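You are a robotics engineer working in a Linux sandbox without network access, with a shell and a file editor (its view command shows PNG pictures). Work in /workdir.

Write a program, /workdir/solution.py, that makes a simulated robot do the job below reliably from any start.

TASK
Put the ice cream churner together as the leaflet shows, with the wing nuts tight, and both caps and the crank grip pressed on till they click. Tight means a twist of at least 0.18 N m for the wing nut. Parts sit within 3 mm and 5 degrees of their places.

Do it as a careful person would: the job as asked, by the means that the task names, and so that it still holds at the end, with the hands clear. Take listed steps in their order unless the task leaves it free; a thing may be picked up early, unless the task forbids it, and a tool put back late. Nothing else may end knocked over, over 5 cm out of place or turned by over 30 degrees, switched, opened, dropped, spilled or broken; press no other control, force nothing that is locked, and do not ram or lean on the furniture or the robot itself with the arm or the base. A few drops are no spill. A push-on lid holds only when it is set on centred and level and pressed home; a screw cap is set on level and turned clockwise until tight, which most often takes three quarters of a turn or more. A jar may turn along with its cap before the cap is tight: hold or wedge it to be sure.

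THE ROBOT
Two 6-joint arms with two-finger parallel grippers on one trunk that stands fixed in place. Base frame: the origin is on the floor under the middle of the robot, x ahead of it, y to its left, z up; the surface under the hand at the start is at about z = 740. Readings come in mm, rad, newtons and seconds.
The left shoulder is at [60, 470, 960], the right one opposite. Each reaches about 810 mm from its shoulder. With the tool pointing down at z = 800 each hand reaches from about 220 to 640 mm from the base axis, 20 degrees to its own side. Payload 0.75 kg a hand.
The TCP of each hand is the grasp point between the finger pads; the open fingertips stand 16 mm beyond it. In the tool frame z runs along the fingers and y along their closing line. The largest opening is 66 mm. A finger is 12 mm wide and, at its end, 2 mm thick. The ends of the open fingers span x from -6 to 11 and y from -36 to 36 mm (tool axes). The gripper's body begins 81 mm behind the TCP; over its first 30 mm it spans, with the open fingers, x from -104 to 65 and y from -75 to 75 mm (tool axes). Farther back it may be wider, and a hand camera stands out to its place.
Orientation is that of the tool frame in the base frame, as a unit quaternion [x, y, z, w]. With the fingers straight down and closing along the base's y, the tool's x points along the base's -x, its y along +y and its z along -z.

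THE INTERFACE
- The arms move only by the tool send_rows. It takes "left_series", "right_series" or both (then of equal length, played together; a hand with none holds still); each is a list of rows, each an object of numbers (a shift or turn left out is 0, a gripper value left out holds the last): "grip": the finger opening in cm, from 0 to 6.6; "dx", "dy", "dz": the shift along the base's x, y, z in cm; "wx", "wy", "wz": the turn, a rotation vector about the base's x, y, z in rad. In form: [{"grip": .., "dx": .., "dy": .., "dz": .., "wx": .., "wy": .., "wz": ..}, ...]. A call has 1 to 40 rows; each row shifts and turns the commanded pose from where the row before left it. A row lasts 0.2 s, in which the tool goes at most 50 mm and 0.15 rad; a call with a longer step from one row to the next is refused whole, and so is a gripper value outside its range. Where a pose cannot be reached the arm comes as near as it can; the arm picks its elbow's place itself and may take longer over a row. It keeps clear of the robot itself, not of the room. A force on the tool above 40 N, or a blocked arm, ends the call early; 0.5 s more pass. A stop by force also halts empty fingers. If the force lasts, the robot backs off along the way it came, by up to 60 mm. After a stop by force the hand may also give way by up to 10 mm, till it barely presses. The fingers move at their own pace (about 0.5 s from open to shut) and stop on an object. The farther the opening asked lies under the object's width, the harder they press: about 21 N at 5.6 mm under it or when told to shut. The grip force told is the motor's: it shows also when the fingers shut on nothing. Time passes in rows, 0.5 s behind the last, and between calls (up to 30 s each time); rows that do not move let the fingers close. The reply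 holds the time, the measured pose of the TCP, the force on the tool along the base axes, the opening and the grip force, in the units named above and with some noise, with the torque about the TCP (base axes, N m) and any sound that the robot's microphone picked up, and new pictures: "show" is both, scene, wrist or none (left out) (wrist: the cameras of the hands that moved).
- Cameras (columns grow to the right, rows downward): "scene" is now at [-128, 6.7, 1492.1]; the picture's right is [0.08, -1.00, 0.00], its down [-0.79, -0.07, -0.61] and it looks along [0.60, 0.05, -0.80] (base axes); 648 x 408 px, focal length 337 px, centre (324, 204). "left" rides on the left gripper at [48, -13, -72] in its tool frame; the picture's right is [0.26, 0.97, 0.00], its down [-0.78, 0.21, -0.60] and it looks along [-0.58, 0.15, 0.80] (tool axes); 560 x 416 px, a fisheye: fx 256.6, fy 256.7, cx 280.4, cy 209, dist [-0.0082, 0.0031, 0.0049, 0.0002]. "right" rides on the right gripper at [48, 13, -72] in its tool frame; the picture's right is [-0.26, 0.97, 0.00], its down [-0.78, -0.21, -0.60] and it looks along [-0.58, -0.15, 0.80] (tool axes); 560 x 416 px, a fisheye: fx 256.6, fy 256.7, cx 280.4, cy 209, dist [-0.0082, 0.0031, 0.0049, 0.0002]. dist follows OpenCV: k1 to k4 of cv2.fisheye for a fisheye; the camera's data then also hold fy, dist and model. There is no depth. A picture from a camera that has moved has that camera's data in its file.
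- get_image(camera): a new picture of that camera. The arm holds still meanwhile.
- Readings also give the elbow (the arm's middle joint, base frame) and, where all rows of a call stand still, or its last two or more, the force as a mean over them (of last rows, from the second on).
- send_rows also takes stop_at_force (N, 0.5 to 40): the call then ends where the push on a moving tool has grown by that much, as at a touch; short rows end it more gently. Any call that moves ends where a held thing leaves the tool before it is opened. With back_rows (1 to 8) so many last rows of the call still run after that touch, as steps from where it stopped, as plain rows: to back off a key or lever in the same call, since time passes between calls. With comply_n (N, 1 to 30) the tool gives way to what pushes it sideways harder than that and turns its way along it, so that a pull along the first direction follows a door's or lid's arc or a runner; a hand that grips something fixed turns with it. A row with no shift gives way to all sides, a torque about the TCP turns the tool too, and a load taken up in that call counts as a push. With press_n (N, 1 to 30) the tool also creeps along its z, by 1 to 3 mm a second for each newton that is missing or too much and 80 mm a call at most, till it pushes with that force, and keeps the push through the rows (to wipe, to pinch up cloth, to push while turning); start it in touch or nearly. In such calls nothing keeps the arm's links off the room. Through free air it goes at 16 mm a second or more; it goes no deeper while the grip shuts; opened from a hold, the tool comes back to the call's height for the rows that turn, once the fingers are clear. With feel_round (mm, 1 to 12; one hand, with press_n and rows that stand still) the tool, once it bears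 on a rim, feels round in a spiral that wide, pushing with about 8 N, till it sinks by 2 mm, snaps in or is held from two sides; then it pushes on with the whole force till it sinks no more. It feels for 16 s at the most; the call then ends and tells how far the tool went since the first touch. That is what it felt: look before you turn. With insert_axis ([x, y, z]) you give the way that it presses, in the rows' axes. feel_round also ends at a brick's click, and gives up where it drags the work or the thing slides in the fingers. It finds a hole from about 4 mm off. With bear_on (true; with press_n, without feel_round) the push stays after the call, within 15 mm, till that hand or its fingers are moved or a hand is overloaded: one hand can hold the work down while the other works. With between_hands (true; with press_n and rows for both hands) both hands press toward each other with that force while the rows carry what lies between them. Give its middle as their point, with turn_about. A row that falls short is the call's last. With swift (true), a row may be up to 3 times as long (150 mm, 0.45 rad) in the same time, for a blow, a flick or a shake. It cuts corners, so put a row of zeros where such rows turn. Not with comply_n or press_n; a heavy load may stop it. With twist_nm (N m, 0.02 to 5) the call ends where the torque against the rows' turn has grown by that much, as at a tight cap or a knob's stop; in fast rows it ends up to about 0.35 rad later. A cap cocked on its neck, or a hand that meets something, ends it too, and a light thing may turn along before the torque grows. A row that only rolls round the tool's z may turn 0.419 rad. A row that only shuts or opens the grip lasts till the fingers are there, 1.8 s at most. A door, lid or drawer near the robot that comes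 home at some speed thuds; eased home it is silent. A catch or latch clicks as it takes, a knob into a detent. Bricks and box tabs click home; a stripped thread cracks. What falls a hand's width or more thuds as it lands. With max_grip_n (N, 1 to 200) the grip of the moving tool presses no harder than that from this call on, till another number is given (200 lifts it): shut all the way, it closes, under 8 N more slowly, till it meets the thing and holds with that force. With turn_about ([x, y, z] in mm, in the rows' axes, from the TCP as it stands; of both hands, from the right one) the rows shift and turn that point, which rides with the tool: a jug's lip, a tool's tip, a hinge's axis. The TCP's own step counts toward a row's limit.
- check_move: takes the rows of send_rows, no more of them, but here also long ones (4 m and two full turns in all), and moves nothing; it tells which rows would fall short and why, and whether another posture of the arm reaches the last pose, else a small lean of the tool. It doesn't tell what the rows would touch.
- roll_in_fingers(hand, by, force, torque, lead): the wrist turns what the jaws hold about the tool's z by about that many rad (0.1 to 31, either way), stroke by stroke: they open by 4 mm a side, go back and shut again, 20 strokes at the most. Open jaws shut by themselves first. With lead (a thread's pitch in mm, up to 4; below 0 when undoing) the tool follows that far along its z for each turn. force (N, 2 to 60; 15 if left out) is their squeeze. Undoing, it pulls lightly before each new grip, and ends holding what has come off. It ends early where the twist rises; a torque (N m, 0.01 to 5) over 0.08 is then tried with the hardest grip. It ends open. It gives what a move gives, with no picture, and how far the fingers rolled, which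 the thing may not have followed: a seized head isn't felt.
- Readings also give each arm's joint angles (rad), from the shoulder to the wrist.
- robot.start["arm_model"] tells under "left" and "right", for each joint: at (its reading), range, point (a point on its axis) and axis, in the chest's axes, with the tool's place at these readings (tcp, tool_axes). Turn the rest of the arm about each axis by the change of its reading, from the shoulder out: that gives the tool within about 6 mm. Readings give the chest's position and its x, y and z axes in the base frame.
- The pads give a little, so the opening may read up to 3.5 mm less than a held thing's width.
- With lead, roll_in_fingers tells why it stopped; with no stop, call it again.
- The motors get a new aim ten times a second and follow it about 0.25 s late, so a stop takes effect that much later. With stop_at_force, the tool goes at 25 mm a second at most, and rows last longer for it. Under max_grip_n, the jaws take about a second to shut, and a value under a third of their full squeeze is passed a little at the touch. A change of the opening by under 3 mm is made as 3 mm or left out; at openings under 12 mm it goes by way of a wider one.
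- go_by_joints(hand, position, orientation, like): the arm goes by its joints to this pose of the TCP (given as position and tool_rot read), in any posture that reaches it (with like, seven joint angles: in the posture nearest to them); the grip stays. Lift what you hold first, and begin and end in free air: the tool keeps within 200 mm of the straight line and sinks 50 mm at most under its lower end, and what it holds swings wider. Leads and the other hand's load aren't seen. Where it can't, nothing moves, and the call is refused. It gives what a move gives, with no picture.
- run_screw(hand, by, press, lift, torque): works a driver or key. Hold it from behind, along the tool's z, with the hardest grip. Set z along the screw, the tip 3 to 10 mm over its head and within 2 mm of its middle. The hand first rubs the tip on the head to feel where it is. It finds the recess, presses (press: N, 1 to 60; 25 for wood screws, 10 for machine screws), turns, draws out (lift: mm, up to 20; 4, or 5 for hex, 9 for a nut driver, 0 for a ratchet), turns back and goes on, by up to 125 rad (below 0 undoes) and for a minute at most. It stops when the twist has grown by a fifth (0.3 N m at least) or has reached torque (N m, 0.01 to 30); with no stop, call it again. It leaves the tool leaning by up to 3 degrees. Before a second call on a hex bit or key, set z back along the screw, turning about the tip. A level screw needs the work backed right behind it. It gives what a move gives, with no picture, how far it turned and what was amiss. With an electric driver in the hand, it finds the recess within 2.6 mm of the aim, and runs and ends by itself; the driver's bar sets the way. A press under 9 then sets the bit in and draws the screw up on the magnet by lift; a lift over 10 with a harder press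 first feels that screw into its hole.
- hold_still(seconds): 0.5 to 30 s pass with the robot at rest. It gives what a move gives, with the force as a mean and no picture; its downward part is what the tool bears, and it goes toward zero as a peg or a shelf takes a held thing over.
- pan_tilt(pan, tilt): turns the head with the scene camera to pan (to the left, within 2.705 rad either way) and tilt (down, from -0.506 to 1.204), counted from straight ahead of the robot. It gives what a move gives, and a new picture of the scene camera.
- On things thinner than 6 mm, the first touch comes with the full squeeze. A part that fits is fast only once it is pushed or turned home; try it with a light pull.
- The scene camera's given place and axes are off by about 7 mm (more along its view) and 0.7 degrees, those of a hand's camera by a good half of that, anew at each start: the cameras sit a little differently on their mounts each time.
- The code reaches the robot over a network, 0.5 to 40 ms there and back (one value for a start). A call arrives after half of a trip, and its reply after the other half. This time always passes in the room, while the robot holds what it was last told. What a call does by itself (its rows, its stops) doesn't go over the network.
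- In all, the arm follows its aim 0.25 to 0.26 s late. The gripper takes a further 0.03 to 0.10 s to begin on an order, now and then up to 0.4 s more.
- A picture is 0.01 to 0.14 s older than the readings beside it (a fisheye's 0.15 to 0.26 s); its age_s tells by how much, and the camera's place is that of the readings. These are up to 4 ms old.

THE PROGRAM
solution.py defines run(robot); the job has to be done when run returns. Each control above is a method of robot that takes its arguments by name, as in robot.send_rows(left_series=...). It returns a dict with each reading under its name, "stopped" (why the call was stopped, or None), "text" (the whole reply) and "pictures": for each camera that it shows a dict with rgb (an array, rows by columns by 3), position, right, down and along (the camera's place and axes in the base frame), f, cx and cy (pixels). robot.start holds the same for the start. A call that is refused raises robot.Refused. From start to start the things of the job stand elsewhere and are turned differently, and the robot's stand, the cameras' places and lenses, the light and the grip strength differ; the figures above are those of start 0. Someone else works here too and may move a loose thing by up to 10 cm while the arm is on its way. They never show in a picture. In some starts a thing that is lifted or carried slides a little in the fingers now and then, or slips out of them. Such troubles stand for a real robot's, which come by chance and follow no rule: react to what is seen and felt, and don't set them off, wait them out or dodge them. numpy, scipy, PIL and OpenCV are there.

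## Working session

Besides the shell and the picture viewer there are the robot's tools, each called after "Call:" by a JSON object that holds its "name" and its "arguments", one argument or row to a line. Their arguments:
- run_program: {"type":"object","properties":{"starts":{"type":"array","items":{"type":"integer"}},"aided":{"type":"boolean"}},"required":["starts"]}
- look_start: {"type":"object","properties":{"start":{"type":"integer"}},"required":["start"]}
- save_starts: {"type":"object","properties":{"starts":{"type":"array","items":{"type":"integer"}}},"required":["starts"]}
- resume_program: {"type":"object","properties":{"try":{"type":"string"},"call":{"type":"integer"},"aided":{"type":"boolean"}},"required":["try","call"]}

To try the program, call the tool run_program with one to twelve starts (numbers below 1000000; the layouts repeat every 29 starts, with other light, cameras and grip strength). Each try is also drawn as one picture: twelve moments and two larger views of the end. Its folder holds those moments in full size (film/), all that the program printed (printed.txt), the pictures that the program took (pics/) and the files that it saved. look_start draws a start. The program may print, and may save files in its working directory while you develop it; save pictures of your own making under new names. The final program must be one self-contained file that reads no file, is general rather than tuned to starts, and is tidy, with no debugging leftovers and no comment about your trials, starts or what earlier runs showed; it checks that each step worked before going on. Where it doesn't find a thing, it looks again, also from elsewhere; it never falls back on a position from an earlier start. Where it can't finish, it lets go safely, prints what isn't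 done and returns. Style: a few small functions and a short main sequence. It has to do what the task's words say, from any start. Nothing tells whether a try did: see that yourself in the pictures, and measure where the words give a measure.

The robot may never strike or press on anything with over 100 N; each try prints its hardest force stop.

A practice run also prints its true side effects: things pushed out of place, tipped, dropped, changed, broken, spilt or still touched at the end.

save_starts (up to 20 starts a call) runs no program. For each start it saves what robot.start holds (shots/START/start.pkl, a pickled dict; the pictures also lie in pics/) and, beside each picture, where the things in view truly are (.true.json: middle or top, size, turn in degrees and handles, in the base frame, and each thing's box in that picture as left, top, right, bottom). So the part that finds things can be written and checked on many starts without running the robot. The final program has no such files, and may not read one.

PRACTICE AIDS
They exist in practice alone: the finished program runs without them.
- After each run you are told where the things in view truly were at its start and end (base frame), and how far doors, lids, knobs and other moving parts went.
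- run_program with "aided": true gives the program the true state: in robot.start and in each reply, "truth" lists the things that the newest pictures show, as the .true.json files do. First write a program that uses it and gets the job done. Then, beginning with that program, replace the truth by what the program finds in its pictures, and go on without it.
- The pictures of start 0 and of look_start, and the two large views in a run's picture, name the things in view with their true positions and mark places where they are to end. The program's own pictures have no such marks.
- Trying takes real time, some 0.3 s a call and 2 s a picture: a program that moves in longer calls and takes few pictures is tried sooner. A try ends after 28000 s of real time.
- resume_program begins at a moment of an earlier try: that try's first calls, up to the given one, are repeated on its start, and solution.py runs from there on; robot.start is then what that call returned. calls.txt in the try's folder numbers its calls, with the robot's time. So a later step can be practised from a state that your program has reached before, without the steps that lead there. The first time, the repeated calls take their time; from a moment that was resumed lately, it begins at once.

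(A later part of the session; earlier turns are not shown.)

```bash
cd /workdir && cat src/geom.py src/shapes.py src/parts.py
```

```text
from collections import namedtuple
from functools import cache, cached_property

import cv2
import numpy as np
from scipy.spatial import ConvexHull
from scipy.spatial.transform import Rotation

X, Y, Z = np.eye(3)
TABLE = 740.0


# ---------------------------------------------------------------- geometry

def unit(v):
    return v / np.maximum(np.linalg.norm(v, axis=-1, keepdims=True), 1e-9)


def norm(v):
    return float(np.linalg.norm(v))


def wrap(angle, period=2 * np.pi):
    return (angle + period / 2) % period - period / 2


def frame(at=(0, 0, 0), turn=(0, 0, 0)):
    """A pose (4 by 4) from a place and a rotation vector or matrix."""
    pose = np.eye(4)
    turn = np.asarray(turn, float)
    pose[:3, :3] = turn if turn.ndim == 2 else cv2.Rodrigues(turn)[0]
    pose[:3, 3] = at
    return pose


def turned(axis, angle):
    return frame(turn=axis * angle)


def inv(pose):
    return frame(-pose[:3, :3].T @ pose[:3, 3], pose[:3, :3].T)


def apply(pose, points):
    return np.asarray(points, float) @ pose[:3, :3].T + pose[:3, 3]


def rotvec(pose):
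    return Rotation.from_matrix(pose[:3, :3]).as_rotvec()


def yaw_of(pose):
    return np.arctan2(pose[1, 0], pose[0, 0])


def lean_of(pose):
    return np.arccos(np.clip(pose[2, 2], -1, 1))


def upright(x, y, yaw=0.0, z=TABLE):
    return frame((x, y, z), Z * yaw)


def nudged(pose, step):
    """The pose shifted by step[:3] and turned about its own origin by step[3:]."""
    return frame(pose[:3, 3] + step[:3], frame(turn=step[3:])[:3, :3] @ pose[:3, :3])


def gap(a, b):
    """The step that nudges pose a onto pose b."""
    return np.r_[b[:3, 3] - a[:3, 3], rotvec(b @ inv(a))]


def polar(radius, angles):
    return np.stack([radius * np.cos(angles), radius * np.sin(angles)], -1)


def circle(radius, count=32, at=(0, 0)):
    return polar(radius, np.arange(count) * 2 * np.pi / count) + at


def lattice(low, high, step):
    return np.stack(np.meshgrid(*[np.arange(a, b, step) for a, b in zip(low, high)], indexing="ij"), -1)


def level(points, z):
    return np.concatenate([points, np.full_like(points[..., :1], z)], -1)


def about(arm):
    """Turns a step about a point into the same step about an origin that lies arm before it."""
    return np.block([[np.eye(3), np.cross(np.eye(3), arm)], [np.zeros((3, 3)), np.eye(3)]])
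from geom import *


# ---------------------------------------------------------------- shapes

class Solid:
    """An outline that is either swept along z or spun about z, with its edges."""

    CELL = 0.25

    def __init__(self, outline, heights=None, place=np.eye(4), hollow=False):
        self.outline, self.heights, self.place = np.array(outline, float), heights, place
        self.hollow, self.raster = hollow, None
        side = unit(np.roll(self.outline, -1, 0) - self.outline)
        normals = side[:, ::-1] * (1, -1)
        ends, faces, sharp = self.swept(normals) if heights else self.spun(normals)
        self.ends, self.faces, self.sharp = apply(place, ends), faces @ place[:3, :3].T, sharp

    def swept(self, normals):
        low, high = (np.c_[self.outline, np.full(len(normals), z)] for z in self.heights)
        out = np.c_[normals, np.zeros(len(normals))]
        before, up = np.roll(out, 1, 0), np.tile(Z, (len(out), 1))
        ends = [(high, np.roll(high, -1, 0)), (low, np.roll(low, -1, 0)), (low, high)]
        faces = [(out, up), (out, -up), (out, before)]
        sharp = np.r_[np.ones(2 * len(out), bool), (out * before).sum(1) < 0.85]
        keep = len(out) if self.heights[0] == self.heights[1] else None
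        return (np.concatenate(ends, 1).swapaxes(0, 1)[:keep],
                np.concatenate([(up, up)] if keep else faces, 1).swapaxes(0, 1), sharp[:keep])

    def spun(self, normals, count=48):
        angles = np.arange(count) * 2 * np.pi / count
        half = np.pi / count

        def ring(point, shift=0.0):
            return np.c_[polar(point[0], angles + shift), np.full(count, point[1])]

        ends, faces, sharp = [], [], []
        for i, (a, b) in enumerate(zip(self.outline, np.roll(self.outline, -1, 0))):
            if a[0] > 0:
                ends.append((ring(a), ring(a, 2 * half)))
                faces.append((ring(normals[i], half), ring(normals[i - 1], half)))
                sharp += [normals[i] @ normals[i - 1] < 0.85] * count
            if a[0] + b[0] > 0 and abs(normals[i, 0]) > 0.1:
                ends.append((ring(a), ring(b)))
                faces.append((ring(normals[i], half), ring(normals[i], -half)))
                sharp += [False] * count
        return (np.concatenate(ends, 1).swapaxes(0, 1), np.concatenate(faces, 1).swapaxes(0, 1),
                np.array(sharp))

    def holds(self, points):
        """Which of the points lie inside."""
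        corner = self.outline.min(0) - 1
        if self.raster is None:
            cells = np.round((self.outline - corner) / self.CELL).astype(np.int32)
            self.raster = cv2.fillPoly(np.zeros(cells.max(0)[::-1] + 3, np.uint8), [cells], 1) > 0
        p = apply(inv(self.place), points)
        flat = p[..., :2] if self.heights else np.stack([np.hypot(p[..., 0], p[..., 1]), p[..., 2]], -1)
        cell = np.clip((flat - corner) / self.CELL + 0.5, 0, np.array(self.raster.shape[::-1]) - 1).astype(int)
        inside = self.raster[cell[..., 1], cell[..., 0]]
        if self.heights:
            inside &= (p[..., 2] > self.heights[0]) & (p[..., 2] < self.heights[1])
        return inside

    def blocks(self, points, eye):
        """Which of the points it hides from the eye."""
        low, high = self.ends.min((0, 1)), self.ends.max((0, 1))
        rays = unit(eye - points) + 1e-9
        a, b = (low - points) / rays, (high - points) / rays
        near, far = np.maximum(np.minimum(a, b).max(1), 1.5), np.maximum(a, b).min(1)
        hit = far > near
        if hit.any():
            steps = np.linspace(near[hit], far[hit], int(np.clip((far - near).max() / 1.0, 8, 120)))
            hit[hit] = self.holds(points[hit] + steps[..., None] * rays[hit]).any(0)
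        return hit


class Hull(Solid):
    """The convex solid around some corners."""

    def __init__(self, corners):
        hull = ConvexHull(corners)
        self.planes, normals = hull.equations, hull.equations[:, :3]
        pairs = [(i, j, np.delete(hull.simplices[i], k)) for i, near in enumerate(hull.neighbors)
                 for k, j in enumerate(near) if i < j and normals[i] @ normals[j] < 0.999]
        self.ends = np.array([hull.points[ends] for _, _, ends in pairs])
        self.faces = np.array([normals[[i, j]] for i, j, _ in pairs])
        self.sharp = self.faces.prod(1).sum(1) < 0.85

    def holds(self, points):
        return (points @ self.planes[:, :3].T + self.planes[:, 3] < 0).all(-1)


class Placed:
    """A solid moved to a pose."""

    def __init__(self, solid, pose):
        self.solid, self.back = solid, inv(pose)
        self.ends, self.faces, self.sharp = apply(pose, solid.ends), solid.faces @ pose[:3, :3].T, solid.sharp

    def blocks(self, points, eye):
        return self.solid.blocks(apply(self.back, points), apply(self.back, eye))


def spun(*profile, at=(0, 0)):
    """A turned piece from (radius, height) corners, outside upward first."""
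    return Solid(profile, place=frame((*at, 0)))


def rod(radius, low, high, at=(0, 0), tip=0.0):
    top = [(radius, high - tip), (radius - tip, high)] if tip else [(radius, high)]
    return spun((0, low), (radius, low), *top, (0, high), at=at)


def box(x0, x1, y0, y1, z0, z1, place=np.eye(4)):
    return Solid([(x0, y0), (x1, y0), (x1, y1), (x0, y1)], (z0, z1), place)


def mark(outline, z):
    """A line on an upward face, such as the rim of a hole."""
    return Solid(outline, (z, z))


class Shape:
    """Solids that make up one thing, with points strewn along their edges."""

    def __init__(self, *solids, spacing=1.5):
        self.solids = solids
        self.ends, faces, sharp = (np.concatenate([getattr(s, key) for s in solids])
                                   for key in ("ends", "faces", "sharp"))
        lengths = np.linalg.norm(self.ends[:, 1] - self.ends[:, 0], axis=1)
        counts = np.ceil(lengths / spacing).astype(int)
        self.edge = edge = np.repeat(np.arange(len(counts)), counts)
        self.share = (np.arange(len(edge)) - (np.cumsum(counts) - counts)[edge] + 0.5) / counts[edge]
        along = (self.ends[:, 1] - self.ends[:, 0])[edge]
        self.points = self.ends[edge, 0] + along * self.share[:, None]
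        self.pieces = along / counts[edge, None]
        self.faces, self.sharp = faces[edge], sharp[edge]
        self.spacing, self.middle = spacing, (self.points.min(0) + self.points.max(0)) / 2

    def holds(self, points):
        return np.any([solid.holds(points) for solid in self.solids], 0)

    @cached_property
    def filling(self):
        """Points all through its body, in random order."""
        grid = lattice(self.points.min(0) + 0.6, self.points.max(0), self.spacing * 1.2).reshape(-1, 3)
        return np.random.default_rng(0).permutation(grid[self.holds(grid)])

    def blocks(self, points, eye):
        hidden = np.zeros(len(points), bool)
        for solid in self.solids:
            hidden[~hidden] = solid.blocks(points[~hidden], eye)
        return hidden

    def showing(self, eye):
        """The indices of the edge points that face the eye."""
        facing = np.einsum("nkj,nj->nk", self.faces, eye - self.points) > 0
        return np.flatnonzero(np.where(self.sharp, facing.any(1), facing[:, 0] != facing[:, 1]))
from shapes import *


# ---------------------------------------------------------------- the parts (mm, each standing as it is fitted)

POST, POST_TOP, TUB_FLOOR = 90.0, 150.0, 8.0
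AXLE, CRANK = np.array([0, -55.4]), np.array([29.0, 0])


def pin(radius, low, high, at=(0, 0), taper=4.0):
    return spun((0, low), (radius, low), (radius, high - taper), (0.45 * radius, high), (0, high), at=at)


def teeth(count, tip, root, phase=0.0):
    flank = [(root, 2.1), ((root + tip) / 2, 1.8), (tip, 0.8)]
    corners = [(r, -w) for r, w in flank] + flank[::-1]
    return [polar(r, phase + 2 * np.pi * k / count + w / r) for k in range(count) for r, w in corners]


def square(half):
    return [(half, half), (-half, half), (-half, -half), (half, -half)]


def quarters(count=4):
    return [turned(Z, 2 * np.pi * k / count) for k in range(count)]


ARC = np.radians(np.linspace(-39.5, 39.5, 13))
WING = [(6.9, 2.6), (13, 6), (17, 16.2), (14.9, 20), (9.8, 19), (5.8, 11.8)]
SHAPES = {
    "tub": Shape(
        spun((0, 0), (78, 0), (78, 13), (78.6, 13), (78.6, 23), (78, 23), (78, 64.5), (78.6, 64.5), (78.6, 74.5),
             (78, 74.5), (78, 89.5), (69.7, 89.5), (69.7, 8), (0, 8)),
        spun((43, 8), (45, 8), (45, 16), (43, 16)),
        *[box(51, 69.7, -1.8, 1.8, 8, 68.5, turn) for turn in quarters()],
        *[box(78, 100, -11, 11, 49, 85.5, turn) for turn in quarters(2)],
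        *[rod(7, 85.5, POST_TOP, (x, 0)) for x in (POST, -POST)],
        *[pin(2.9, POST_TOP, 166, (x, 0), 2.5) for x in (POST, -POST)], spacing=2.5),
    "pack": Shape(Solid(np.r_[polar(67, ARC), polar(46, ARC[::-1])], (0, 96)), rod(5, 96, 99, (56.4, 0)), spacing=2),
    "can": Shape(spun((0, 0), (42, 0), (42, 115), (41, 115), (41, 1.5), (0, 1.5)), spacing=2),
    "dasher": Shape(
        rod(5, 0, 141), Solid(square(3), (141, 160)), pin(2.5, 160, 172, taper=2),
        *[box(31, 38, -1.75, 1.75, 0, 96, turn) for turn in quarters()],
        *[box(5, 31, -1.75, 1.75, z, z + 7, turn) for turn in quarters() for z in (0, 44.5, 89)]),
    "lid": Shape(spun((5.4, 0), (40, 0), (40, 6), (44, 6), (44, 10), (12.7, 10), (12.7, 26), (5.4, 26))),
    "bridge": Shape(
        Solid([(-103, 17), (-103, -17), (-15, -17), (-15, -69.5), (15, -69.5), (15, -17), (103, -17), (103, 17)],
              (0, 8)),
        rod(8, 8, 9, AXLE), pin(4, 9, 38, AXLE), mark(circle(5.4), 8),
        *[mark(circle(3.4, at=(x, 0)), 8) for x in (POST, -POST)], spacing=1.2),
    "large gear": Shape(Solid(teeth(32, 42, 36.9, np.pi / 32), (0, 8)), rod(10.5, 8, 20), mark(circle(4.2), 20),
                        pin(2.9, 8, 28, CRANK), spacing=1.2),
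    "small gear": Shape(Solid(teeth(12, 17, 12), (0, 8)), rod(9.5, 8, 20), mark(square(3.2), 20), spacing=0.8),
    "nut": Shape(spun((3.9, 0), (7.4, 0), (6.1, 11.2), (3.9, 11.2)),
                 *[Solid(WING, (-1.6, 1.6), turn @ turned(X, np.pi / 2)) for turn in quarters(2)], spacing=0.7),
    "grip": Shape(spun((3, 0), (9.5, 0), (9.5, 43), (7.5, 45), (0, 45), (0, 20), (3, 20)), spacing=1),
    "black cap": Shape(rod(8.8, 0, 16, tip=2), spacing=0.8),
    "white cap": Shape(rod(7.5, 0, 16, tip=2), spacing=0.8),
    "rest": Shape(*[box(48.7, 61, -30, 30, 0, 12.5, turn) for turn in quarters(2)], box(-49, 49, -8.4, 8.4, 0, 3)),
}
```

```bash
cd /workdir && cat src/arm.py src/bench.py src/job.py
```

```text
from fit import *
from hand import *


# ---------------------------------------------------------------- one arm

STICKING = np.array([4.4, 11, 8, 3.5, 1.5, 6.5]) * 1e-3
OPEN = 66.0


def read_joints(reply, side):
    """The joint angles, sharpened with the finer reading of the tool's place."""
    q = np.array(reply[side + "_joint angles"])[[0, 1, 3, 4, 5, 6]]
    q = q * np.where([1, 0, 0, 1, 0, 1], -SIDES[side], 1)
    tool = frame(reply[side + "_position"], Rotation.from_quat(reply[side + "_tool_rot"]).as_matrix())
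    weights = np.repeat([20, 1700], 3)
    system = np.r_[jacobian(side, q) * weights[:, None], np.eye(6) * 1500]
    return q + np.linalg.lstsq(system, np.r_[gap(forward(side, q), tool) * weights, np.zeros(6)], rcond=None)[0]


def eased(count):
    return (1 - np.cos(np.arange(1, count + 1) * np.pi / count)) / 2


class Arm:
    """Moves one arm by its true tool pose, making up for its joints' offsets, sag and friction."""

    def __init__(self, robot, side):
        self.robot, self.side = robot, side
        self.mount, self.trim, self.held, self.hold = camera_mount(side), np.zeros(6), None, None
        self.correct(np.zeros(12))
        self.note(robot.start)
        self.resync()

    def correct(self, errors):
        """Takes on the offsets of the six joints and the step by which the arm's base is off."""
        self.errors, self.offsets = errors, errors[:6]
        self.base = nudged(frame(shoulder(self.side)), errors[6:]) @ frame(-shoulder(self.side))

    def note(self, reply):
        self.reply, self.q, self.opening = reply, read_joints(reply, self.side), reply[self.side + "_opening"]
        self.stopped = reply.get("stopped")
        if self.stopped:
            self.aim = self.q

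    def resync(self):
        """Makes the commanded pose a known one again."""
        self.aim = self.q + self.sag(self.q)
        tool = forward(self.side, self.aim)
        self.note(self.robot.go_by_joints(hand=self.side, position=list(tool[:3, 3]),
                                          orientation=list(Rotation.from_matrix(tool[:3, :3]).as_quat())))

    def pose(self, q):
        return self.base @ forward(self.side, q + self.offsets)

    def angles(self, tools):
        return backward(self.side, inv(self.base) @ tools) - self.offsets

    @property
    def tool(self):
        return self.pose(self.q)

    def sag(self, q):
        reach = UPPER[2] * np.sin(q[1]) + UPPER[0] * np.cos(q[1])
        return self.trim - np.array([0, 10 + reach / 20, 10, 0, 3, 0]) * 1e-3

    def send(self, aims, grip=None, **options):
        poses = [forward(self.side, q) for q in [self.aim, *aims]]
        rows = [dict(zip(("dx", "dy", "dz", "wx", "wy", "wz"), gap(a, b) * np.repeat([0.1, 1], 3)))
                for a, b in zip(poses, poses[1:])]
        if grip is not None:
            rows[0]["grip"] = np.clip(grip, 0, OPEN) / 10
        for start in range(0, len(rows), 40):
            self.aim = aims[:start + 40][-1]
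            self.note(self.robot.send_rows(**{self.side + "_series": rows[start:start + 40]}, **options))
            if self.stopped:
                break

    def follow(self, path, **options):
        """Goes through the postures, leading each joint by its friction, and ends with the joints slack."""
        aims, at, way = [], self.q, np.zeros(6)
        for q in path:
            moves = abs(q - at) > 3e-3
            way, at = np.where(moves, np.sign(q - at), way), np.where(moves, q, at)
            aims.append(q + self.sag(q) + way * STICKING)
        self.send(aims + [aims[-1], path[-1] + self.sag(path[-1])], **options)

    def alight(self, tool, within=0.8, tries=4):
        """Comes down exactly on a tool pose: every joint arrives moving, so that its friction is known."""
        goal = self.angles(tool)
        moves = jacobian(self.side, goal + self.offsets)[:3]
        rise = np.array([5, 0, -8, 0, 0, 6]) * 1e-3
        rise[[1, 3, 4]] = np.linalg.solve(moves[:, [1, 3, 4]], 8 * Z - moves @ rise)
        lead = np.sign(rise) * STICKING
        for _ in range(tries):
            end = goal + self.sag(goal) - lead
            self.send([end + (rise + 2 * lead) * share for share in (1.3, 1.3, 0.9, 0.6, 0.35, 0.2, 0.1, 0)])
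            miss = gap(self.tool, tool)
            if self.stopped:
                return
            self.trim += np.clip(goal - self.q, -0.015, 0.015) * 0.5
            if norm(miss[:3] * (1, 1, 0.4)) < within:
                return

    def glide(self, *goals):
        """Goes by the joints from posture to posture."""
        path = []
        for start, goal in zip((self.q, *goals), goals):
            poses = [forward(self.side, q) for q in np.linspace(start, goal, 9)]
            steps = np.array([gap(a, b) for a, b in zip(poses, poses[1:])]).reshape(8, 2, 3)
            count = int((np.linalg.norm(steps, axis=2) * 8 / (24, 0.075)).max()) + 2
            path += [start + (goal - start) * share for share in eased(count)]
        self.follow(path)

    def slide(self, tool, pace=12.0, **options):
        """Goes straight to a tool pose, by about pace mm a row."""
        start = self.tool
        step = gap(start, tool)
        count = int(max(norm(step[:3]) / pace, norm(step[3:]) / 0.06)) + 1
        self.follow([self.angles(nudged(start, step * share)) for share in eased(count)], **options)

    def grip(self, opening, **options):
        self.send([self.aim] * 2, grip=opening, **options)

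    def look(self):
        self.send([self.aim], show="wrist")
        view = View(self.reply["pictures"][self.side], self.tool @ self.mount)
        mask_fingers(view, self.mount, self.opening)
        view.arm, view.q, view.tool = self, self.q, self.tool
        return view

    def over(self, heading, radius, height, tilt=0.0, roll=0.0, aside=0.0):
        """The posture that holds the tool so far out from the shoulder; headings count away from the middle."""
        s = SIDES[self.side]
        at = (*(shoulder(self.side)[:2] + polar(radius, heading * s)), height)
        return self.angles(tool_pose(at, (heading + aside) * s, tilt, roll * s))

    def home(self):
        return self.over(0.3, 260, 1080)
from plan import *
from tune import *


# ---------------------------------------------------------------- handling things

LIFT = np.array([0, -1, 0, 0, 1, 0])


def trace(*words):
    print(*[np.round(w, 2) if isinstance(w, (float, np.ndarray, np.floating)) else w for w in words])


class Trouble(Exception):
    """A step did not go as planned, and has to be begun anew."""


class Bench:
    """The two arms, the table and the things on it, as far as they are known."""

    def __init__(self, robot):
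        self.robot, self.arms = robot, [Arm(robot, side) for side in SIDES]
        self.table, self.things = survey(robot, self.arms)

    def all(self, kind):
        return [thing for thing in self.things if thing.kind == kind]

    def others(self, thing):
        return [other for other in self.things if other is not thing]

    def relief(self, but=None):
        return Relief(self.table, self.others(but))

    def bulk(self, arm, hold=None):
        """Points all over the hand and what it holds, in the tool's frame."""
        load = apply(inv(arm.hold), arm.held.shape.points[::9]) if arm.held else np.zeros((0, 3))
        return np.r_[BODY, finger_points(arm.opening)[0], load]

    def above(self, arm, tool, least=25):
        """The pose straight above a tool pose in which the hand is clear of everything near it."""
        return raised(tool, max(least, 14 - self.relief(arm.held).room(carried(tool, self.bulk(arm)), 20)))

    def travel(self, arm, goal):
        """Goes to a posture, as high as it takes to pass over everything, with the other arm out of the way."""
        for other in self.arms:
            if other is not arm and abs(other.q - other.home()).max() > 0.2 and abs(goal - arm.home()).max() > 0.2:
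                self.travel(other, other.home())
        relief, bulk, goal = self.relief(arm.held), self.bulk(arm), np.clip(goal, LOWEST, HIGHEST)

        def room(lift):
            path = np.linspace(arm.q, goal, 30) + LIFT * lift
            return relief.room(carried(np.array([arm.pose(q) for q in path]), bulk), 20).min()

        lift = next((lift for lift in np.arange(0, 0.6, 0.04) if room(lift) > 8 + 60 * min(lift, 0.2)), 0.6)
        stops = [np.clip(q + LIFT * lift, LOWEST, HIGHEST) for q in (arm.q, goal)]
        arm.glide(*stops * bool(lift), goal)
        if arm.stopped:
            raise Trouble(arm.stopped)

    def hover(self, arm, tool, least=25):
        self.travel(arm, arm.angles(self.above(arm, tool, least)))

    def rise(self, arm):
        arm.slide(self.above(arm, arm.tool))

    def look(self, arm):
        """Takes a picture, measures in it how the held thing sits in the fingers, and blanks that thing out."""
        view = arm.look()
        if arm.held:
            self.measure_hold(arm, view, [arm.hold])
            for solid in arm.held.shape.solids:
                view.cover(apply(arm.held.pose, solid.ends[:, 0]), 3)
        return view

    def measure_hold(self, arm, view, holds):
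        fits = []
        for hold in holds:
            pose = view.tool @ inv(hold)
            spread = np.kron(np.eye(2), view.tool[:3, :3]) @ np.diag([2, 1, 2, 0.06, 0.1, 0.06])
            fits.append(Fit(view, arm.held.shape, pose, about(apply(view.tool, PINCH) - pose[:3, 3]) @ spread))
        best = max(fits, key=lambda fit: fit.score)
        trace("  hold", best.score, gap(view.tool @ inv(holds[0]), best.pose) * [1, 1, 1, 57.3, 57.3, 57.3])
        arm.held.pose, arm.hold = best.pose, inv(best.pose) @ view.tool

    def refit(self, views, thing, shift=3.0, swing=0.08):
        """Corrects the pose of a thing by close views, and tells how well it fits them."""
        spread = np.c_[thing.freedom(shift, swing), camera_spread(views[0], thing.pose, 0.6, 0.002)]
        held = [arm.held for arm in self.arms]
        fit = Fit(views, thing.shape, thing.pose, spread, solids([t for t in self.things if t not in held], thing))
        trace("  see", thing.kind, fit.score, gap(thing.pose, fit.pose) * [1, 1, 1, 57.3, 57.3, 57.3])
        if fit.score > 0.3:
            thing.pose = fit.pose
        return fit.score

    def seize(self, arm, thing, grasp):
        """Looks at a thing from close by and shuts the fingers on it."""
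        grasps = grasps_for(thing.kind)
        arm.grip(OPEN)
        self.hover(arm, thing.pose @ grasps.poses[grasp], 35)
        if self.refit([arm.look()], thing) < 0.3:
            raise Trouble(f"the {thing.kind} is not where it was")
        tool = thing.pose @ grasps.poses[grasp]
        arm.grip(grasps.openings[grasp])
        arm.slide(raised(tool, 12))
        arm.alight(tool, 1.2)
        miss = gap(tool, arm.tool)
        arm.grip(0)
        trace("  shut", arm.opening, grasps.widths[grasp], miss[:3], arm.stopped)
        arm.held, arm.hold = thing, inv(thing.pose) @ arm.tool

    def pick(self, arm, thing, grasp):
        self.seize(arm, thing, grasp)
        self.rise(arm)
        self.measure_hold(arm, arm.look(), [arm.hold, grasps_for(thing.kind).squared[grasp]])

    def release(self, arm):
        thing, arm.held = arm.held, None
        thing.pose = arm.tool @ inv(arm.hold)
        arm.grip(arm.opening + 11)
        self.rise(arm)

    def set_down(self, arm, pose):
        """Stands the held thing on the table."""
        thing = arm.held
        self.hover(arm, pose @ arm.hold)
        self.look(arm)
        tool = pose @ arm.hold
        arm.slide(raised(tool, 12))
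        arm.alight(raised(tool, 1.5), 2)
        arm.slide(raised(tool, -2))
        self.release(arm)
        if lean_of(pose) < 0.7:
            thing.pose = upright(*thing.pose[:2, 3], yaw_of(thing.pose))
        arm.grip(OPEN)
        self.refit([arm.look()], thing)

    def drag(self, tub, site):
        """Slides the tub toward a site by its wall, as far as one hold reaches."""
        grasps, relief = grasps_for("tub"), self.relief(tub)
        stages = np.array([nudged(tub.pose, gap(tub.pose, site) * share) for share in np.linspace(0, 1, 11)])
        own = grasps.own_costs(self.table, tub.pose, grasps.poses)
        costs = np.maximum.accumulate(grasps.efforts(self.arms, stages, grasps.poses, own, relief))
        rolls = np.stack([arm.angles(stages[:, None] @ grasps.poses)[..., 5] for arm in self.arms], 1)
        costs[abs(rolls - rolls[0]) > 3] = np.inf
        costs = costs - 1.0 * np.arange(11)[:, None, None]
        last, arm, grasp = np.unravel_index(costs.argmin(), costs.shape)
        trace("drag", last, arm, costs.min() + last)
        arm = self.arms[arm]
        self.seize(arm, tub, grasp)
        start, step = tub.pose, gap(tub.pose, stages[last])
        count = int(max(norm(step[:3]) / 9, norm(step[3:]) / 0.06)) + 2
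        arm.follow([arm.angles(nudged(start, step * share) @ arm.hold) for share in eased(count)])
        trace("  dragged", arm.stopped, gap(stages[last] @ arm.hold, arm.tool))
        self.release(arm)
        tub.pose = upright(*tub.pose[:2, 3], yaw_of(tub.pose))
        arm.grip(OPEN)
        self.refit([arm.look()], tub, 6, 0.15)
from bench import *


# ---------------------------------------------------------------- the churner

SEATS = {  # on what a part sits, where, in how many turns, and from how high above its seat it is guided
    "pack": ("tub", (0, 0, TUB_FLOOR), 4, 70), "can": ("tub", (0, 0, TUB_FLOOR), 24, 90),
    "dasher": ("can", (0, 0, 8), 4, 105), "lid": ("can", (0, 0, 109), 24, 60), "bridge": ("tub", (0, 0, POST_TOP), 2, 14),
    "nut": ("bridge", (POST, 0, 8), 12, 6), "small gear": ("bridge", (0, 0, 9), 4, 20),
    "large gear": ("bridge", (*AXLE, 9), 1, 26), "grip": ("large gear", (*CRANK, 8), 24, 18),
    "black cap": ("bridge", (*AXLE, 29), 24, 7), "white cap": ("bridge", (0, 0, 29), 24, 7)}


def seats(bench, kind):
    base, at, count, _ = SEATS[kind]
    base = bench.all(base)[0].pose
    if kind == "dasher":
        base = frame(base[:3, 3], bench.all("tub")[0].pose[:3, :3])
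    local = [frame(at) @ turn @ turned(Z, np.pi / 4 * (kind == "pack")) for turn in quarters(count)]
    if kind == "nut":
        local += [turned(Z, np.pi) @ pose for pose in local]
    taken = [thing.middle for thing in bench.all(kind) if thing.seated]
    return np.array([base @ pose for pose in local
                     if all(norm(apply(base @ pose, SHAPES[kind].middle) - middle) > 30 for middle in taken)])


def look_round(bench, arm, tool):
    """Views of the place under a tool pose, from both sides of the hand."""
    views = []
    for side in (1, -1):
        aside = tool[:3, :3] @ (-20, 60 * side, 0) * (1, 1, 0)
        pose = bench.above(arm, frame(aside) @ tool, bench.above(arm, tool)[2, 3] - tool[2, 3])
        if leeway(arm.angles(pose)) > 0:
            bench.travel(arm, arm.angles(pose))
            views.append(bench.look(arm))
    return views


def insert(bench, arm, seat):
    thing = arm.held
    base = bench.all(SEATS[thing.kind][0])[0]
    local = inv(base.pose) @ seat
    bench.refit(look_round(bench, arm, seat @ arm.hold), base, 2, 0.02)
    seat = base.pose @ local
    bench.hover(arm, seat @ arm.hold)
    bench.look(arm)
    tool, guided = seat @ arm.hold, SEATS[thing.kind][3]
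    arm.slide(raised(tool, guided + 14))
    arm.alight(raised(tool, guided + 4))
    trace("  over", gap(raised(tool, guided + 4), arm.tool)[:3], arm.stopped)
    arm.slide(raised(tool, -4), pace=6)
    trace("  in", gap(tool, arm.tool)[:3], arm.stopped, arm.reply[arm.side + "_wrist_force"])
    bench.look(arm)
    bench.release(arm)
    arm.grip(OPEN)
    thing.pose, thing.seated = seat, True
    bench.refit([arm.look()], thing)


def carry(bench, things, goals, reserved=()):
    """Takes one of the things to a goal, or to a spot on the way there."""
    thing, way = min(((t, route(bench.arms, bench.table, t, bench.others(t), goals, reserved)) for t in things),
                     key=lambda pair: pair[1].cost)
    trace("carry", thing.kind, way.arm.side, way.cost, thing.middle)
    bench.pick(way.arm, thing, way.grasp)
    place = best_place(way.arm, thing, way.arm.hold, way.arm.opening + 11, bench.relief(thing), way)
    if place < len(goals):
        insert(bench, way.arm, goals[place])
    else:
        bench.set_down(way.arm, way.places[place])


def place_tub(bench):
    tub = bench.all("tub")[0]
    for _ in range(9):
        site, blockers = work_site(bench.table, tub, bench.others(tub))
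        trace("site", site[:2, 3], yaw_of(site), [t.kind for t in blockers])
        if blockers:
            lane = [Thing("tub", nudged(tub.pose, gap(tub.pose, site) * k / 4)) for k in range(1, 5)]
            carry(bench, blockers, np.zeros((0, 4, 4)), lane)
        elif norm(gap(tub.pose, site)) > 1:
            bench.drag(tub, site)
        else:
            return


def fit_part(bench, kind):
    count = sum(t.seated for t in bench.all(kind))
    for _ in range(4):
        carry(bench, [t for t in bench.all(kind) if not t.seated], seats(bench, kind))
        if sum(t.seated for t in bench.all(kind)) > count:
            return
```

```bash
cd /workdir && cat src/plan.py src/hand.py src/kine.py
```

```text
from things import *
from arm import *


# ---------------------------------------------------------------- room to move

def skin(x0, x1, y0, y1, z0, z1):
    axes = [np.linspace(a, b, int((b - a) / 17) + 2) for a, b in ((x0, x1), (y0, y1), (z0, z1))]
    points = np.stack(np.meshgrid(*axes), -1).reshape(-1, 3)
    return points[((points == (x0, y0, z0)) | (points == (x1, y1, z1))).any(1)]


BODY = np.r_[skin(-28, 28, -76, 76, -125, -78), skin(-108, -45, -28, 28, -150, -85),
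             skin(30, 66, -30, 30, -110, -70), skin(-40, 40, -40, 40, -280, -150)]
FINGER = np.r_[Shape(Hull(WEDGE), spacing=5).points, WEDGE, KNUCKLE]


def finger_points(opening):
    finger = FINGER + Y * np.reshape(opening, (-1, 1, 1)) / 2
    return np.concatenate([finger, finger * (1, -1, 1)], 1)


def carried(poses, points):
    return np.float32(points) @ np.float32(poses[..., :3, :3]).swapaxes(-1, -2) + np.float32(poses[..., None, :3, 3])


def raised(poses, height):
    return frame(Z * height) @ poses


class Relief:
    """How high things stand all over the table."""

    CELL = 1.5

    def __init__(self, table, things):
        leaflet = cv2.dilate(np.minimum(np.cumsum(table.leaflet, 0) * CELL * 1.8, 265), np.ones((3, 3)))
        self.heights = cv2.resize(np.float32(TABLE + leaflet), None, fx=CELL / self.CELL, fy=CELL / self.CELL)
        for thing in things:
            points = apply(thing.pose, np.r_[thing.shape.points, thing.shape.filling])
            np.maximum.at(self.heights.ravel(), self.cells(points), np.float32(points[:, 2]))
        self.widened = {}

    def cells(self, points):
        rows, columns = (np.clip((points[..., i] - GROUND[0, 0, i]) / self.CELL + 0.5, 0, size - 1).astype(np.int32)
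                         for i, size in enumerate(self.heights.shape))
        return rows * self.heights.shape[1] + columns

    def room(self, points, margin):
        """How far the lowest of the points is above everything within the margin around it."""
        if margin not in self.widened:
            disc = cv2.getStructuringElement(cv2.MORPH_ELLIPSE, (round(margin / self.CELL) * 2 + 1,) * 2)
            self.widened[margin] = cv2.dilate(self.heights, disc)
        return (points[..., 2] - self.widened[margin].take(self.cells(points))).min(-1)

    def crowding(self, tools, openings, roomy=5):
        """The cost of having the hand at these poses: infinite where it would touch something."""
        body, fingers = carried(tools, BODY), carried(tools, finger_points(openings))
        fits = (self.room(body, 10) > 3) & (self.room(fingers, 1.5) > -0.5)
        return np.where(fits, 0.4 * (self.room(body, 20) < 10) + 0.6 * (self.room(fingers, roomy) < -0.5), np.inf)


def strain(arm, tools, rise):
    """The cost of the postures for these tool poses: infinite if the arm cannot also rise from there."""
    spare = np.minimum(leeway(arm.angles(tools)), leeway(arm.angles(raised(tools, rise))))
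    tilt = np.arccos(np.clip(-tools[..., 2, 2], -1, 1))
    return np.where((spare > 0.04) & (tilt < 1.25), tilt ** 2 + 0.08 / np.maximum(spare, 0.04), np.inf)


# ---------------------------------------------------------------- grasps

AROUND = np.radians(np.arange(0, 360, 10))
RISES = {"tub": 90, "pack": 120, "can": 135, "dasher": 140, "lid": 90}


Pinch = namedtuple("Pinch", "frame width cost askew", defaults=(0.0, (0, 0, 0)))


def pinches(kind):
    """Where a thing may be pinched (y is the closing line), and how far askew the fingers may come at it."""
    def across(point, bearing):
        return frame(point, Z * (bearing - np.pi / 2))

    def around(height, width):
        return [Pinch(across(Z * height, bearing), width) for bearing in AROUND[:18]]

    def wall(radius, height, width):
        return [Pinch(across((*polar(radius, bearing), height), bearing), width) for bearing in AROUND]

    def end_to_end(height, length):
        return [Pinch(frame((0, 2 * up, height), X * up * np.pi / 2), length, 3, (lean, 0, askew))
                for up in (1, -1) for lean in (0, -0.12, 0.12) for askew in (0, -0.25, 0.25)]

    slants = np.arange(-2, 3) * 0.3
    return {
        "tub": wall(74, 70, 9), "can": wall(41.5, 103, 2), "dasher": around(130, 10), "lid": around(19, 25.4),
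        "pack": [Pinch(across((*polar(56.5, along), 88 - 8 * abs(lean)), along), 21, 4 * abs(along), (lean, 0, askew))
                 for along in (0, -0.25, 0.25) for lean in slants for askew in slants],
        "bridge": [Pinch(across(point, bearing), width, cost, (0, 0, askew)) for askew in (0, -0.25, 0.25)
                   for point, bearing, width, cost in (((0, -27, 7), 0, 30, 0), ((25, 0, 7), np.pi / 2, 34, 1),
                                                       ((-25, 0, 7), np.pi / 2, 34, 1))],
        "large gear": around(15, 21), "small gear": around(15, 19), "grip": around(26, 19) + end_to_end(22.5, 45),
        "black cap": around(9.5, 17.6), "white cap": around(9.5, 15),
        "nut": [Pinch(across((0, y, 16), 0), 34, abs(y) / 4) for y in (0, -2, 2)] + end_to_end(10, 20)}[kind]


class Grasps:
    """All the ways to hold a kind of thing: the tool's pose in its frame, before and after the fingers square it."""

    def __init__(self, kind):
        self.kind = kind
        tilts = np.radians(np.arange(-180, 180, 5 if kind in ("nut", "bridge") else 10))
        turns = [turned(Y, tilt) @ flip @ frame(-PINCH) for flip in quarters(2) for tilt in tilts]
        rows = [(p.frame @ frame(turn=p.askew) @ turn, p.frame @ turn, p.width, p.cost, norm(p.askew))
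                for p in pinches(kind) for turn in turns]
        self.poses, self.squared, self.widths, costs, askew = map(np.array, zip(*rows))
        self.costs, self.openings = costs + 7 * askew, np.minimum(self.widths + 12 + 30 * askew, OPEN)
        self.final = np.where((kind != "nut") | (self.squared[:, 2, 2] < -0.999) & (costs == 0), 0, np.inf)

    def own_costs(self, table, pose, holds):
        """What each grasp costs with only the thing itself and the table top in the way."""
        pose = frame((400, 0, pose[2, 3]), pose[:3, :3])
        tools, costs = pose @ holds, np.full(len(holds), np.inf)
        down = (tools[:, 2, 2] < -0.3) & (abs((pose @ self.squared)[:, 2, 1]) < 0.4)
        costs[down] = Relief(table, [Thing(self.kind, pose)]).crowding(tools[down], self.openings[down], 3)
        return costs + self.costs

    def efforts(self, arms, poses, holds, own, relief=None):
        """The cost of each grasp by each arm, for the thing at each of the poses."""
        tools = poses[:, None] @ holds[np.isfinite(own)]
        costs = np.full((len(poses), len(arms), len(own)), np.inf)
        costs[..., np.isfinite(own)] = np.stack([strain(a, tools, RISES.get(self.kind, 70)) for a in arms], 1)
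        costs += own
        for chunk in np.array_split(np.argwhere(np.isfinite(costs)), 1 + costs.size // 6000) if relief else ():
            pose, _, grasp = chunk.T
            costs[tuple(chunk.T)] += relief.crowding(poses[pose] @ holds[grasp], self.openings[grasp])
        return costs


grasps_for = cache(Grasps)


# ---------------------------------------------------------------- routes

REGRASP = 4.0
Route = namedtuple("Route", "cost arm grasp places costs")


def free_spots(table, thing, others, stance, count=350):
    """Poses on the table, in the given stance, where there is room for the thing, with their costs."""
    free = table.open.copy()
    for other in others:
        outline = cv2.convexHull(np.float32(apply(other.pose, other.shape.points)[:, 1::-1] - GROUND[0, 0, ::-1]))
        cv2.fillConvexPoly(free, np.int32(outline / CELL), 0)
    space = cv2.distanceTransform(free, cv2.DIST_L2, 5) * CELL
    tries = np.random.default_rng(0).uniform((230, -1, 0), (660, 1, 2 * np.pi), (3000, 3))
    tries[:, 1] *= 200 + 380 * tries[:, 1] ** 4
    middle = frame(apply(stance, thing.shape.middle) * (-1, -1, 0)) @ stance
    spots = np.array([upright(*spot, 0) @ middle for spot in tries])
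    room = on_plan(space, carried(spots, thing.shape.filling[:80])).min(1)
    spots, room = spots[room > 22][:count], room[room > 22][:count]
    return spots, np.maximum(55 - room, 0) / 20


def route(arms, table, thing, others, goals, reserved=()):
    """The best way to take a thing toward one of its goals, setting it down on the way if need be."""
    grasps, relief = grasps_for(thing.kind), Relief(table, others)
    standing = grasps.own_costs(table, upright(0, 0), grasps.squared)
    picks = grasps.efforts(arms, thing.pose[None], grasps.poses, grasps.own_costs(table, thing.pose, grasps.poses),
                           relief)[0]
    puts = grasps.efforts(arms, goals, grasps.squared, standing + grasps.final, relief).min(0, initial=np.inf)
    totals, places, costs = picks + puts, [goals], [np.zeros(len(goals))]
    stances = [upright(0, 0)]
    if lean_of(thing.pose) > 0.7:
        stances += [thing.pose] + [upright(0, 0, z=TABLE + 2) @ turned(X, a) for a in (-0.25, 0.25)
                                   if thing.kind == "nut"]
    for stance in stances:
        spots, fees = free_spots(table, thing, [*others, *reserved], stance)
        fees += REGRASP + 3 * min(lean_of(stance), 1)
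        if totals.min() > picks.min() + fees.min(initial=np.inf):
            own = grasps.own_costs(table, stance, grasps.squared)
            own[(picks.min(0) > picks.min() + 5) & (grasps.costs > 0)] = np.inf
            there, checked = grasps.efforts(arms, spots, grasps.squared, own), set()
            onward = (there + np.minimum(puts, 3 * REGRASP)).min((1, 2))
            ways = fees + onward + (there + picks).min((1, 2))
            while (best := ways.argmin()) not in checked and ways[best] < totals.min():
                there[best] = grasps.efforts(arms, spots[[best]], grasps.squared, own, relief)[0]
                onward[best] = (there[best] + np.minimum(puts, 3 * REGRASP)).min()
                ways[best] = fees[best] + onward[best] + (there[best] + picks).min()
                checked.add(best)
                totals = np.minimum(totals, picks + there[best] + fees[best] + onward[best])
            fees += np.where([i in checked for i in range(len(spots))], onward, onward + 3)
        else:
            fees += 3 * REGRASP
        places.append(spots)
        costs.append(fees)
    arm, grasp = np.unravel_index(totals.argmin(), totals.shape)
    return Route(totals.min(), arms[arm], grasp, np.concatenate(places), np.concatenate(costs))


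def best_place(arm, thing, hold, opening, relief, way):
    """The index of the place on a route that suits the way the thing is now held, or None."""
    tools = way.places @ hold
    costs = way.costs + strain(arm, tools, RISES.get(thing.kind, 70))
    costs[np.isfinite(costs)] += relief.crowding(tools[np.isfinite(costs)], opening)
    return costs.argmin() if np.isfinite(costs.min()) else None


def distance_to(starts, ends, points):
    """How near each stretch on the table comes to the points."""
    along, offsets = (ends - starts)[:, None], points[:, :2] - starts[:, None]
    shares = np.clip((offsets * along).sum(2) / np.maximum((along * along).sum(2), 1), 0, 1)
    return np.linalg.norm(offsets - shares[..., None] * along, axis=2).min(1)


def work_site(table, tub, others):
    """Where the tub should stand for both arms to work on it, and the things that are in its way there."""
    here = np.r_[tub.pose[:2, 3], yaw_of(tub.pose)]
    sites = np.r_[[here], lattice((250, -150, here[2] - 1.5), (480, 200, here[2] + 1.6), 10).reshape(-1, 3)]
    sites = np.r_[[here], np.concatenate([sites[1:] + Z * turn for turn in np.arange(0, 3.1, 0.15)])]
    shoulders = np.array([shoulder(side)[:2] for side in SIDES])[:, None]
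    studs = [np.linalg.norm(sites[:, :2] + polar(post, sites[:, 2]) - shoulders, axis=2).min(0) for post in (POST, -POST)]
    middle = np.linalg.norm(sites[:, :2] - shoulders, axis=2)
    costs = (np.maximum(np.max(studs, 0) - 500, 0) / 15) ** 2 + (np.maximum(middle - 520, 0) ** 2).sum(0) / 45 ** 2
    costs += 100 * (on_plan(cv2.distanceTransform(table.open, cv2.DIST_L2, 5), sites[None])[0] * CELL < 85)
    costs[1:] += 3 + np.linalg.norm(sites[1:] - here, axis=1) / 150 + abs(sites[1:, 2] - here[2])
    starts = np.broadcast_to(here[:2], (len(sites), 2))
    blocks = np.array([distance_to(starts, sites[:, :2], apply(t.pose, t.shape.filling[:40])) < 112 for t in others])
    blocks[:, 0] = False
    best = (costs + [{"rest": 100, "bridge": 8}.get(t.kind, 2.5) for t in others] @ blocks).argmin()
    return upright(*sites[best]), [t for t, block in zip(others, blocks[:, best]) if block]
from shapes import *
from kine import *


# ---------------------------------------------------------------- the hand (tool frame)

PINCH = np.array([2.7, 0, 13.0])
WEDGE = [(7.6, 0, 16.7), (-2.1, 0, 16.5), (-27.4, 6.9, -53.2), (17.2, 5.6, -35), (7.6, 1.7, 16.7),
         (-2.1, 1.7, 16.5), (17.7, 24.7, -35), (-27.4, 24, -53.2)]
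KNUCKLE = [(x, y, z) for y in (6, 26.5) for x, z in
           ((17.5, -36), (24, -45), (25.5, -52), (22, -58), (18, -81), (-22, -81), (-27.4, -56))]


def camera_mount(side):
    s = SIDES[side]
    axes = np.array([[0.2565 * s, 0.9666, 0], [-0.7757, 0.2057 * s, -0.5966], [-0.5766, 0.1531 * s, 0.8025]])
    return frame((48.3, -12.8 * s, -72.1), Rotation.from_matrix(axes.T).as_matrix())


def both_fingers(corners, opening):
    return [(np.array(corners) + Y * opening / 2) * (1, s, 1) for s in (1, -1)]


@cache
def fingers(opening, piece=tuple(WEDGE)):
    return Shape(*[Hull(corners) for corners in both_fingers(piece, opening)], spacing=1.2)


def mask_fingers(view, mount, opening):
    """Marks the pixels that show the fingers as not clear."""
    for piece in (WEDGE, KNUCKLE):
        points = fingers(round(opening), tuple(piece)).points
        for finger in (points[points[:, 1] >= 0], points[points[:, 1] <= 0]):
            view.cover(apply(view.pose @ inv(mount), finger))
from geom import *


# ---------------------------------------------------------------- kinematics

SIDES = {"left": 1, "right": -1}
UPPER, FORE, HAND = np.array([59.55, 0, 300]), 300.0, 199.75
LOWEST = np.array([-2.6, -1.5, 0.40, -2.0, 0.15, -2.95])
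HIGHEST = np.array([2.6, 1.24, 2.9, 2.0, 2.1, 2.95])


def shoulder(side):
    return np.array([60, 470 * SIDES[side], 960.0])


def links(side, q):
    """The frames of the six joints and of the tool."""
    steps = ((shoulder(side), Z, q[0]), (0 * X, Y, q[1]), (UPPER, Y, q[2] - np.pi / 2), (0 * X, X, q[3]),
             (FORE * X, Y, q[4]), (0 * X, X, q[5]), (HAND * X, Y, np.pi / 2))
    frames = [np.eye(4)]
    for at, axis, angle in steps:
        frames.append(frames[-1] @ frame(at, axis * angle))
    return frames[1:]


def forward(side, q):
    return links(side, q)[-1]


def jacobian(side, q):
    *joints, tool = links(side, q)
    axes = [joint[:3, i] for joint, i in zip(joints, (2, 1, 1, 0, 1, 0))]
    return np.array([np.r_[np.cross(a, tool[:3, 3] - j[:3, 3]), a] for a, j in zip(axes, joints)]).T


def backward(side, tools):
    """The joint angles for one tool pose or an array of them, with the elbow up and the wrist bent down."""
    x, y, z = np.moveaxis(tools[..., :3, 3] - HAND * tools[..., :3, 2] - shoulder(side), -1, 0)
    upper, crank, span = norm(UPPER), np.arctan2(UPPER[0], UPPER[2]), np.sqrt(x * x + y * y + z * z)
    lift = np.arccos(np.clip((upper ** 2 + span ** 2 - FORE ** 2) / (2 * upper * span), -1, 1))
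    fold = np.arccos(np.clip((upper ** 2 + FORE ** 2 - span ** 2) / (2 * upper * FORE), -1, 1))
    q = [np.arctan2(y, x), np.arctan2(np.hypot(x, y), z) - lift - crank, np.pi - fold + crank]
    c0, s0, c, s = np.cos(q[0]), np.sin(q[0]), np.sin(q[1] + q[2]), -np.cos(q[1] + q[2])
    forearm = np.moveaxis([[c0 * c, s0 * c, -s], [-s0, c0, 0 * s], [c0 * s, s0 * s, c]], (0, 1), (-2, -1))
    m = forearm @ tools[..., :3, :3]
    return np.stack(q + [np.arctan2(m[..., 1, 2], -m[..., 2, 2]), np.arccos(np.clip(m[..., 0, 2], -1, 1)),
                         np.arctan2(m[..., 0, 1], -m[..., 0, 0])], -1)


def leeway(q):
    """How far a posture is from the nearest joint limit (rad, below zero if beyond it)."""
    return np.minimum(q - LOWEST, HIGHEST - q).min(-1)


def tool_pose(at, heading, tilt=0.0, roll=0.0):
    """The tool pointing down, tilted toward the heading, then rolled about its own axis."""
    return frame(at, Z * heading) @ turned(Y, np.pi - tilt) @ turned(Z, roll)


def heading_to(side, point):
    return np.arctan2(point[1] - shoulder(side)[1], point[0] - shoulder(side)[0])
```

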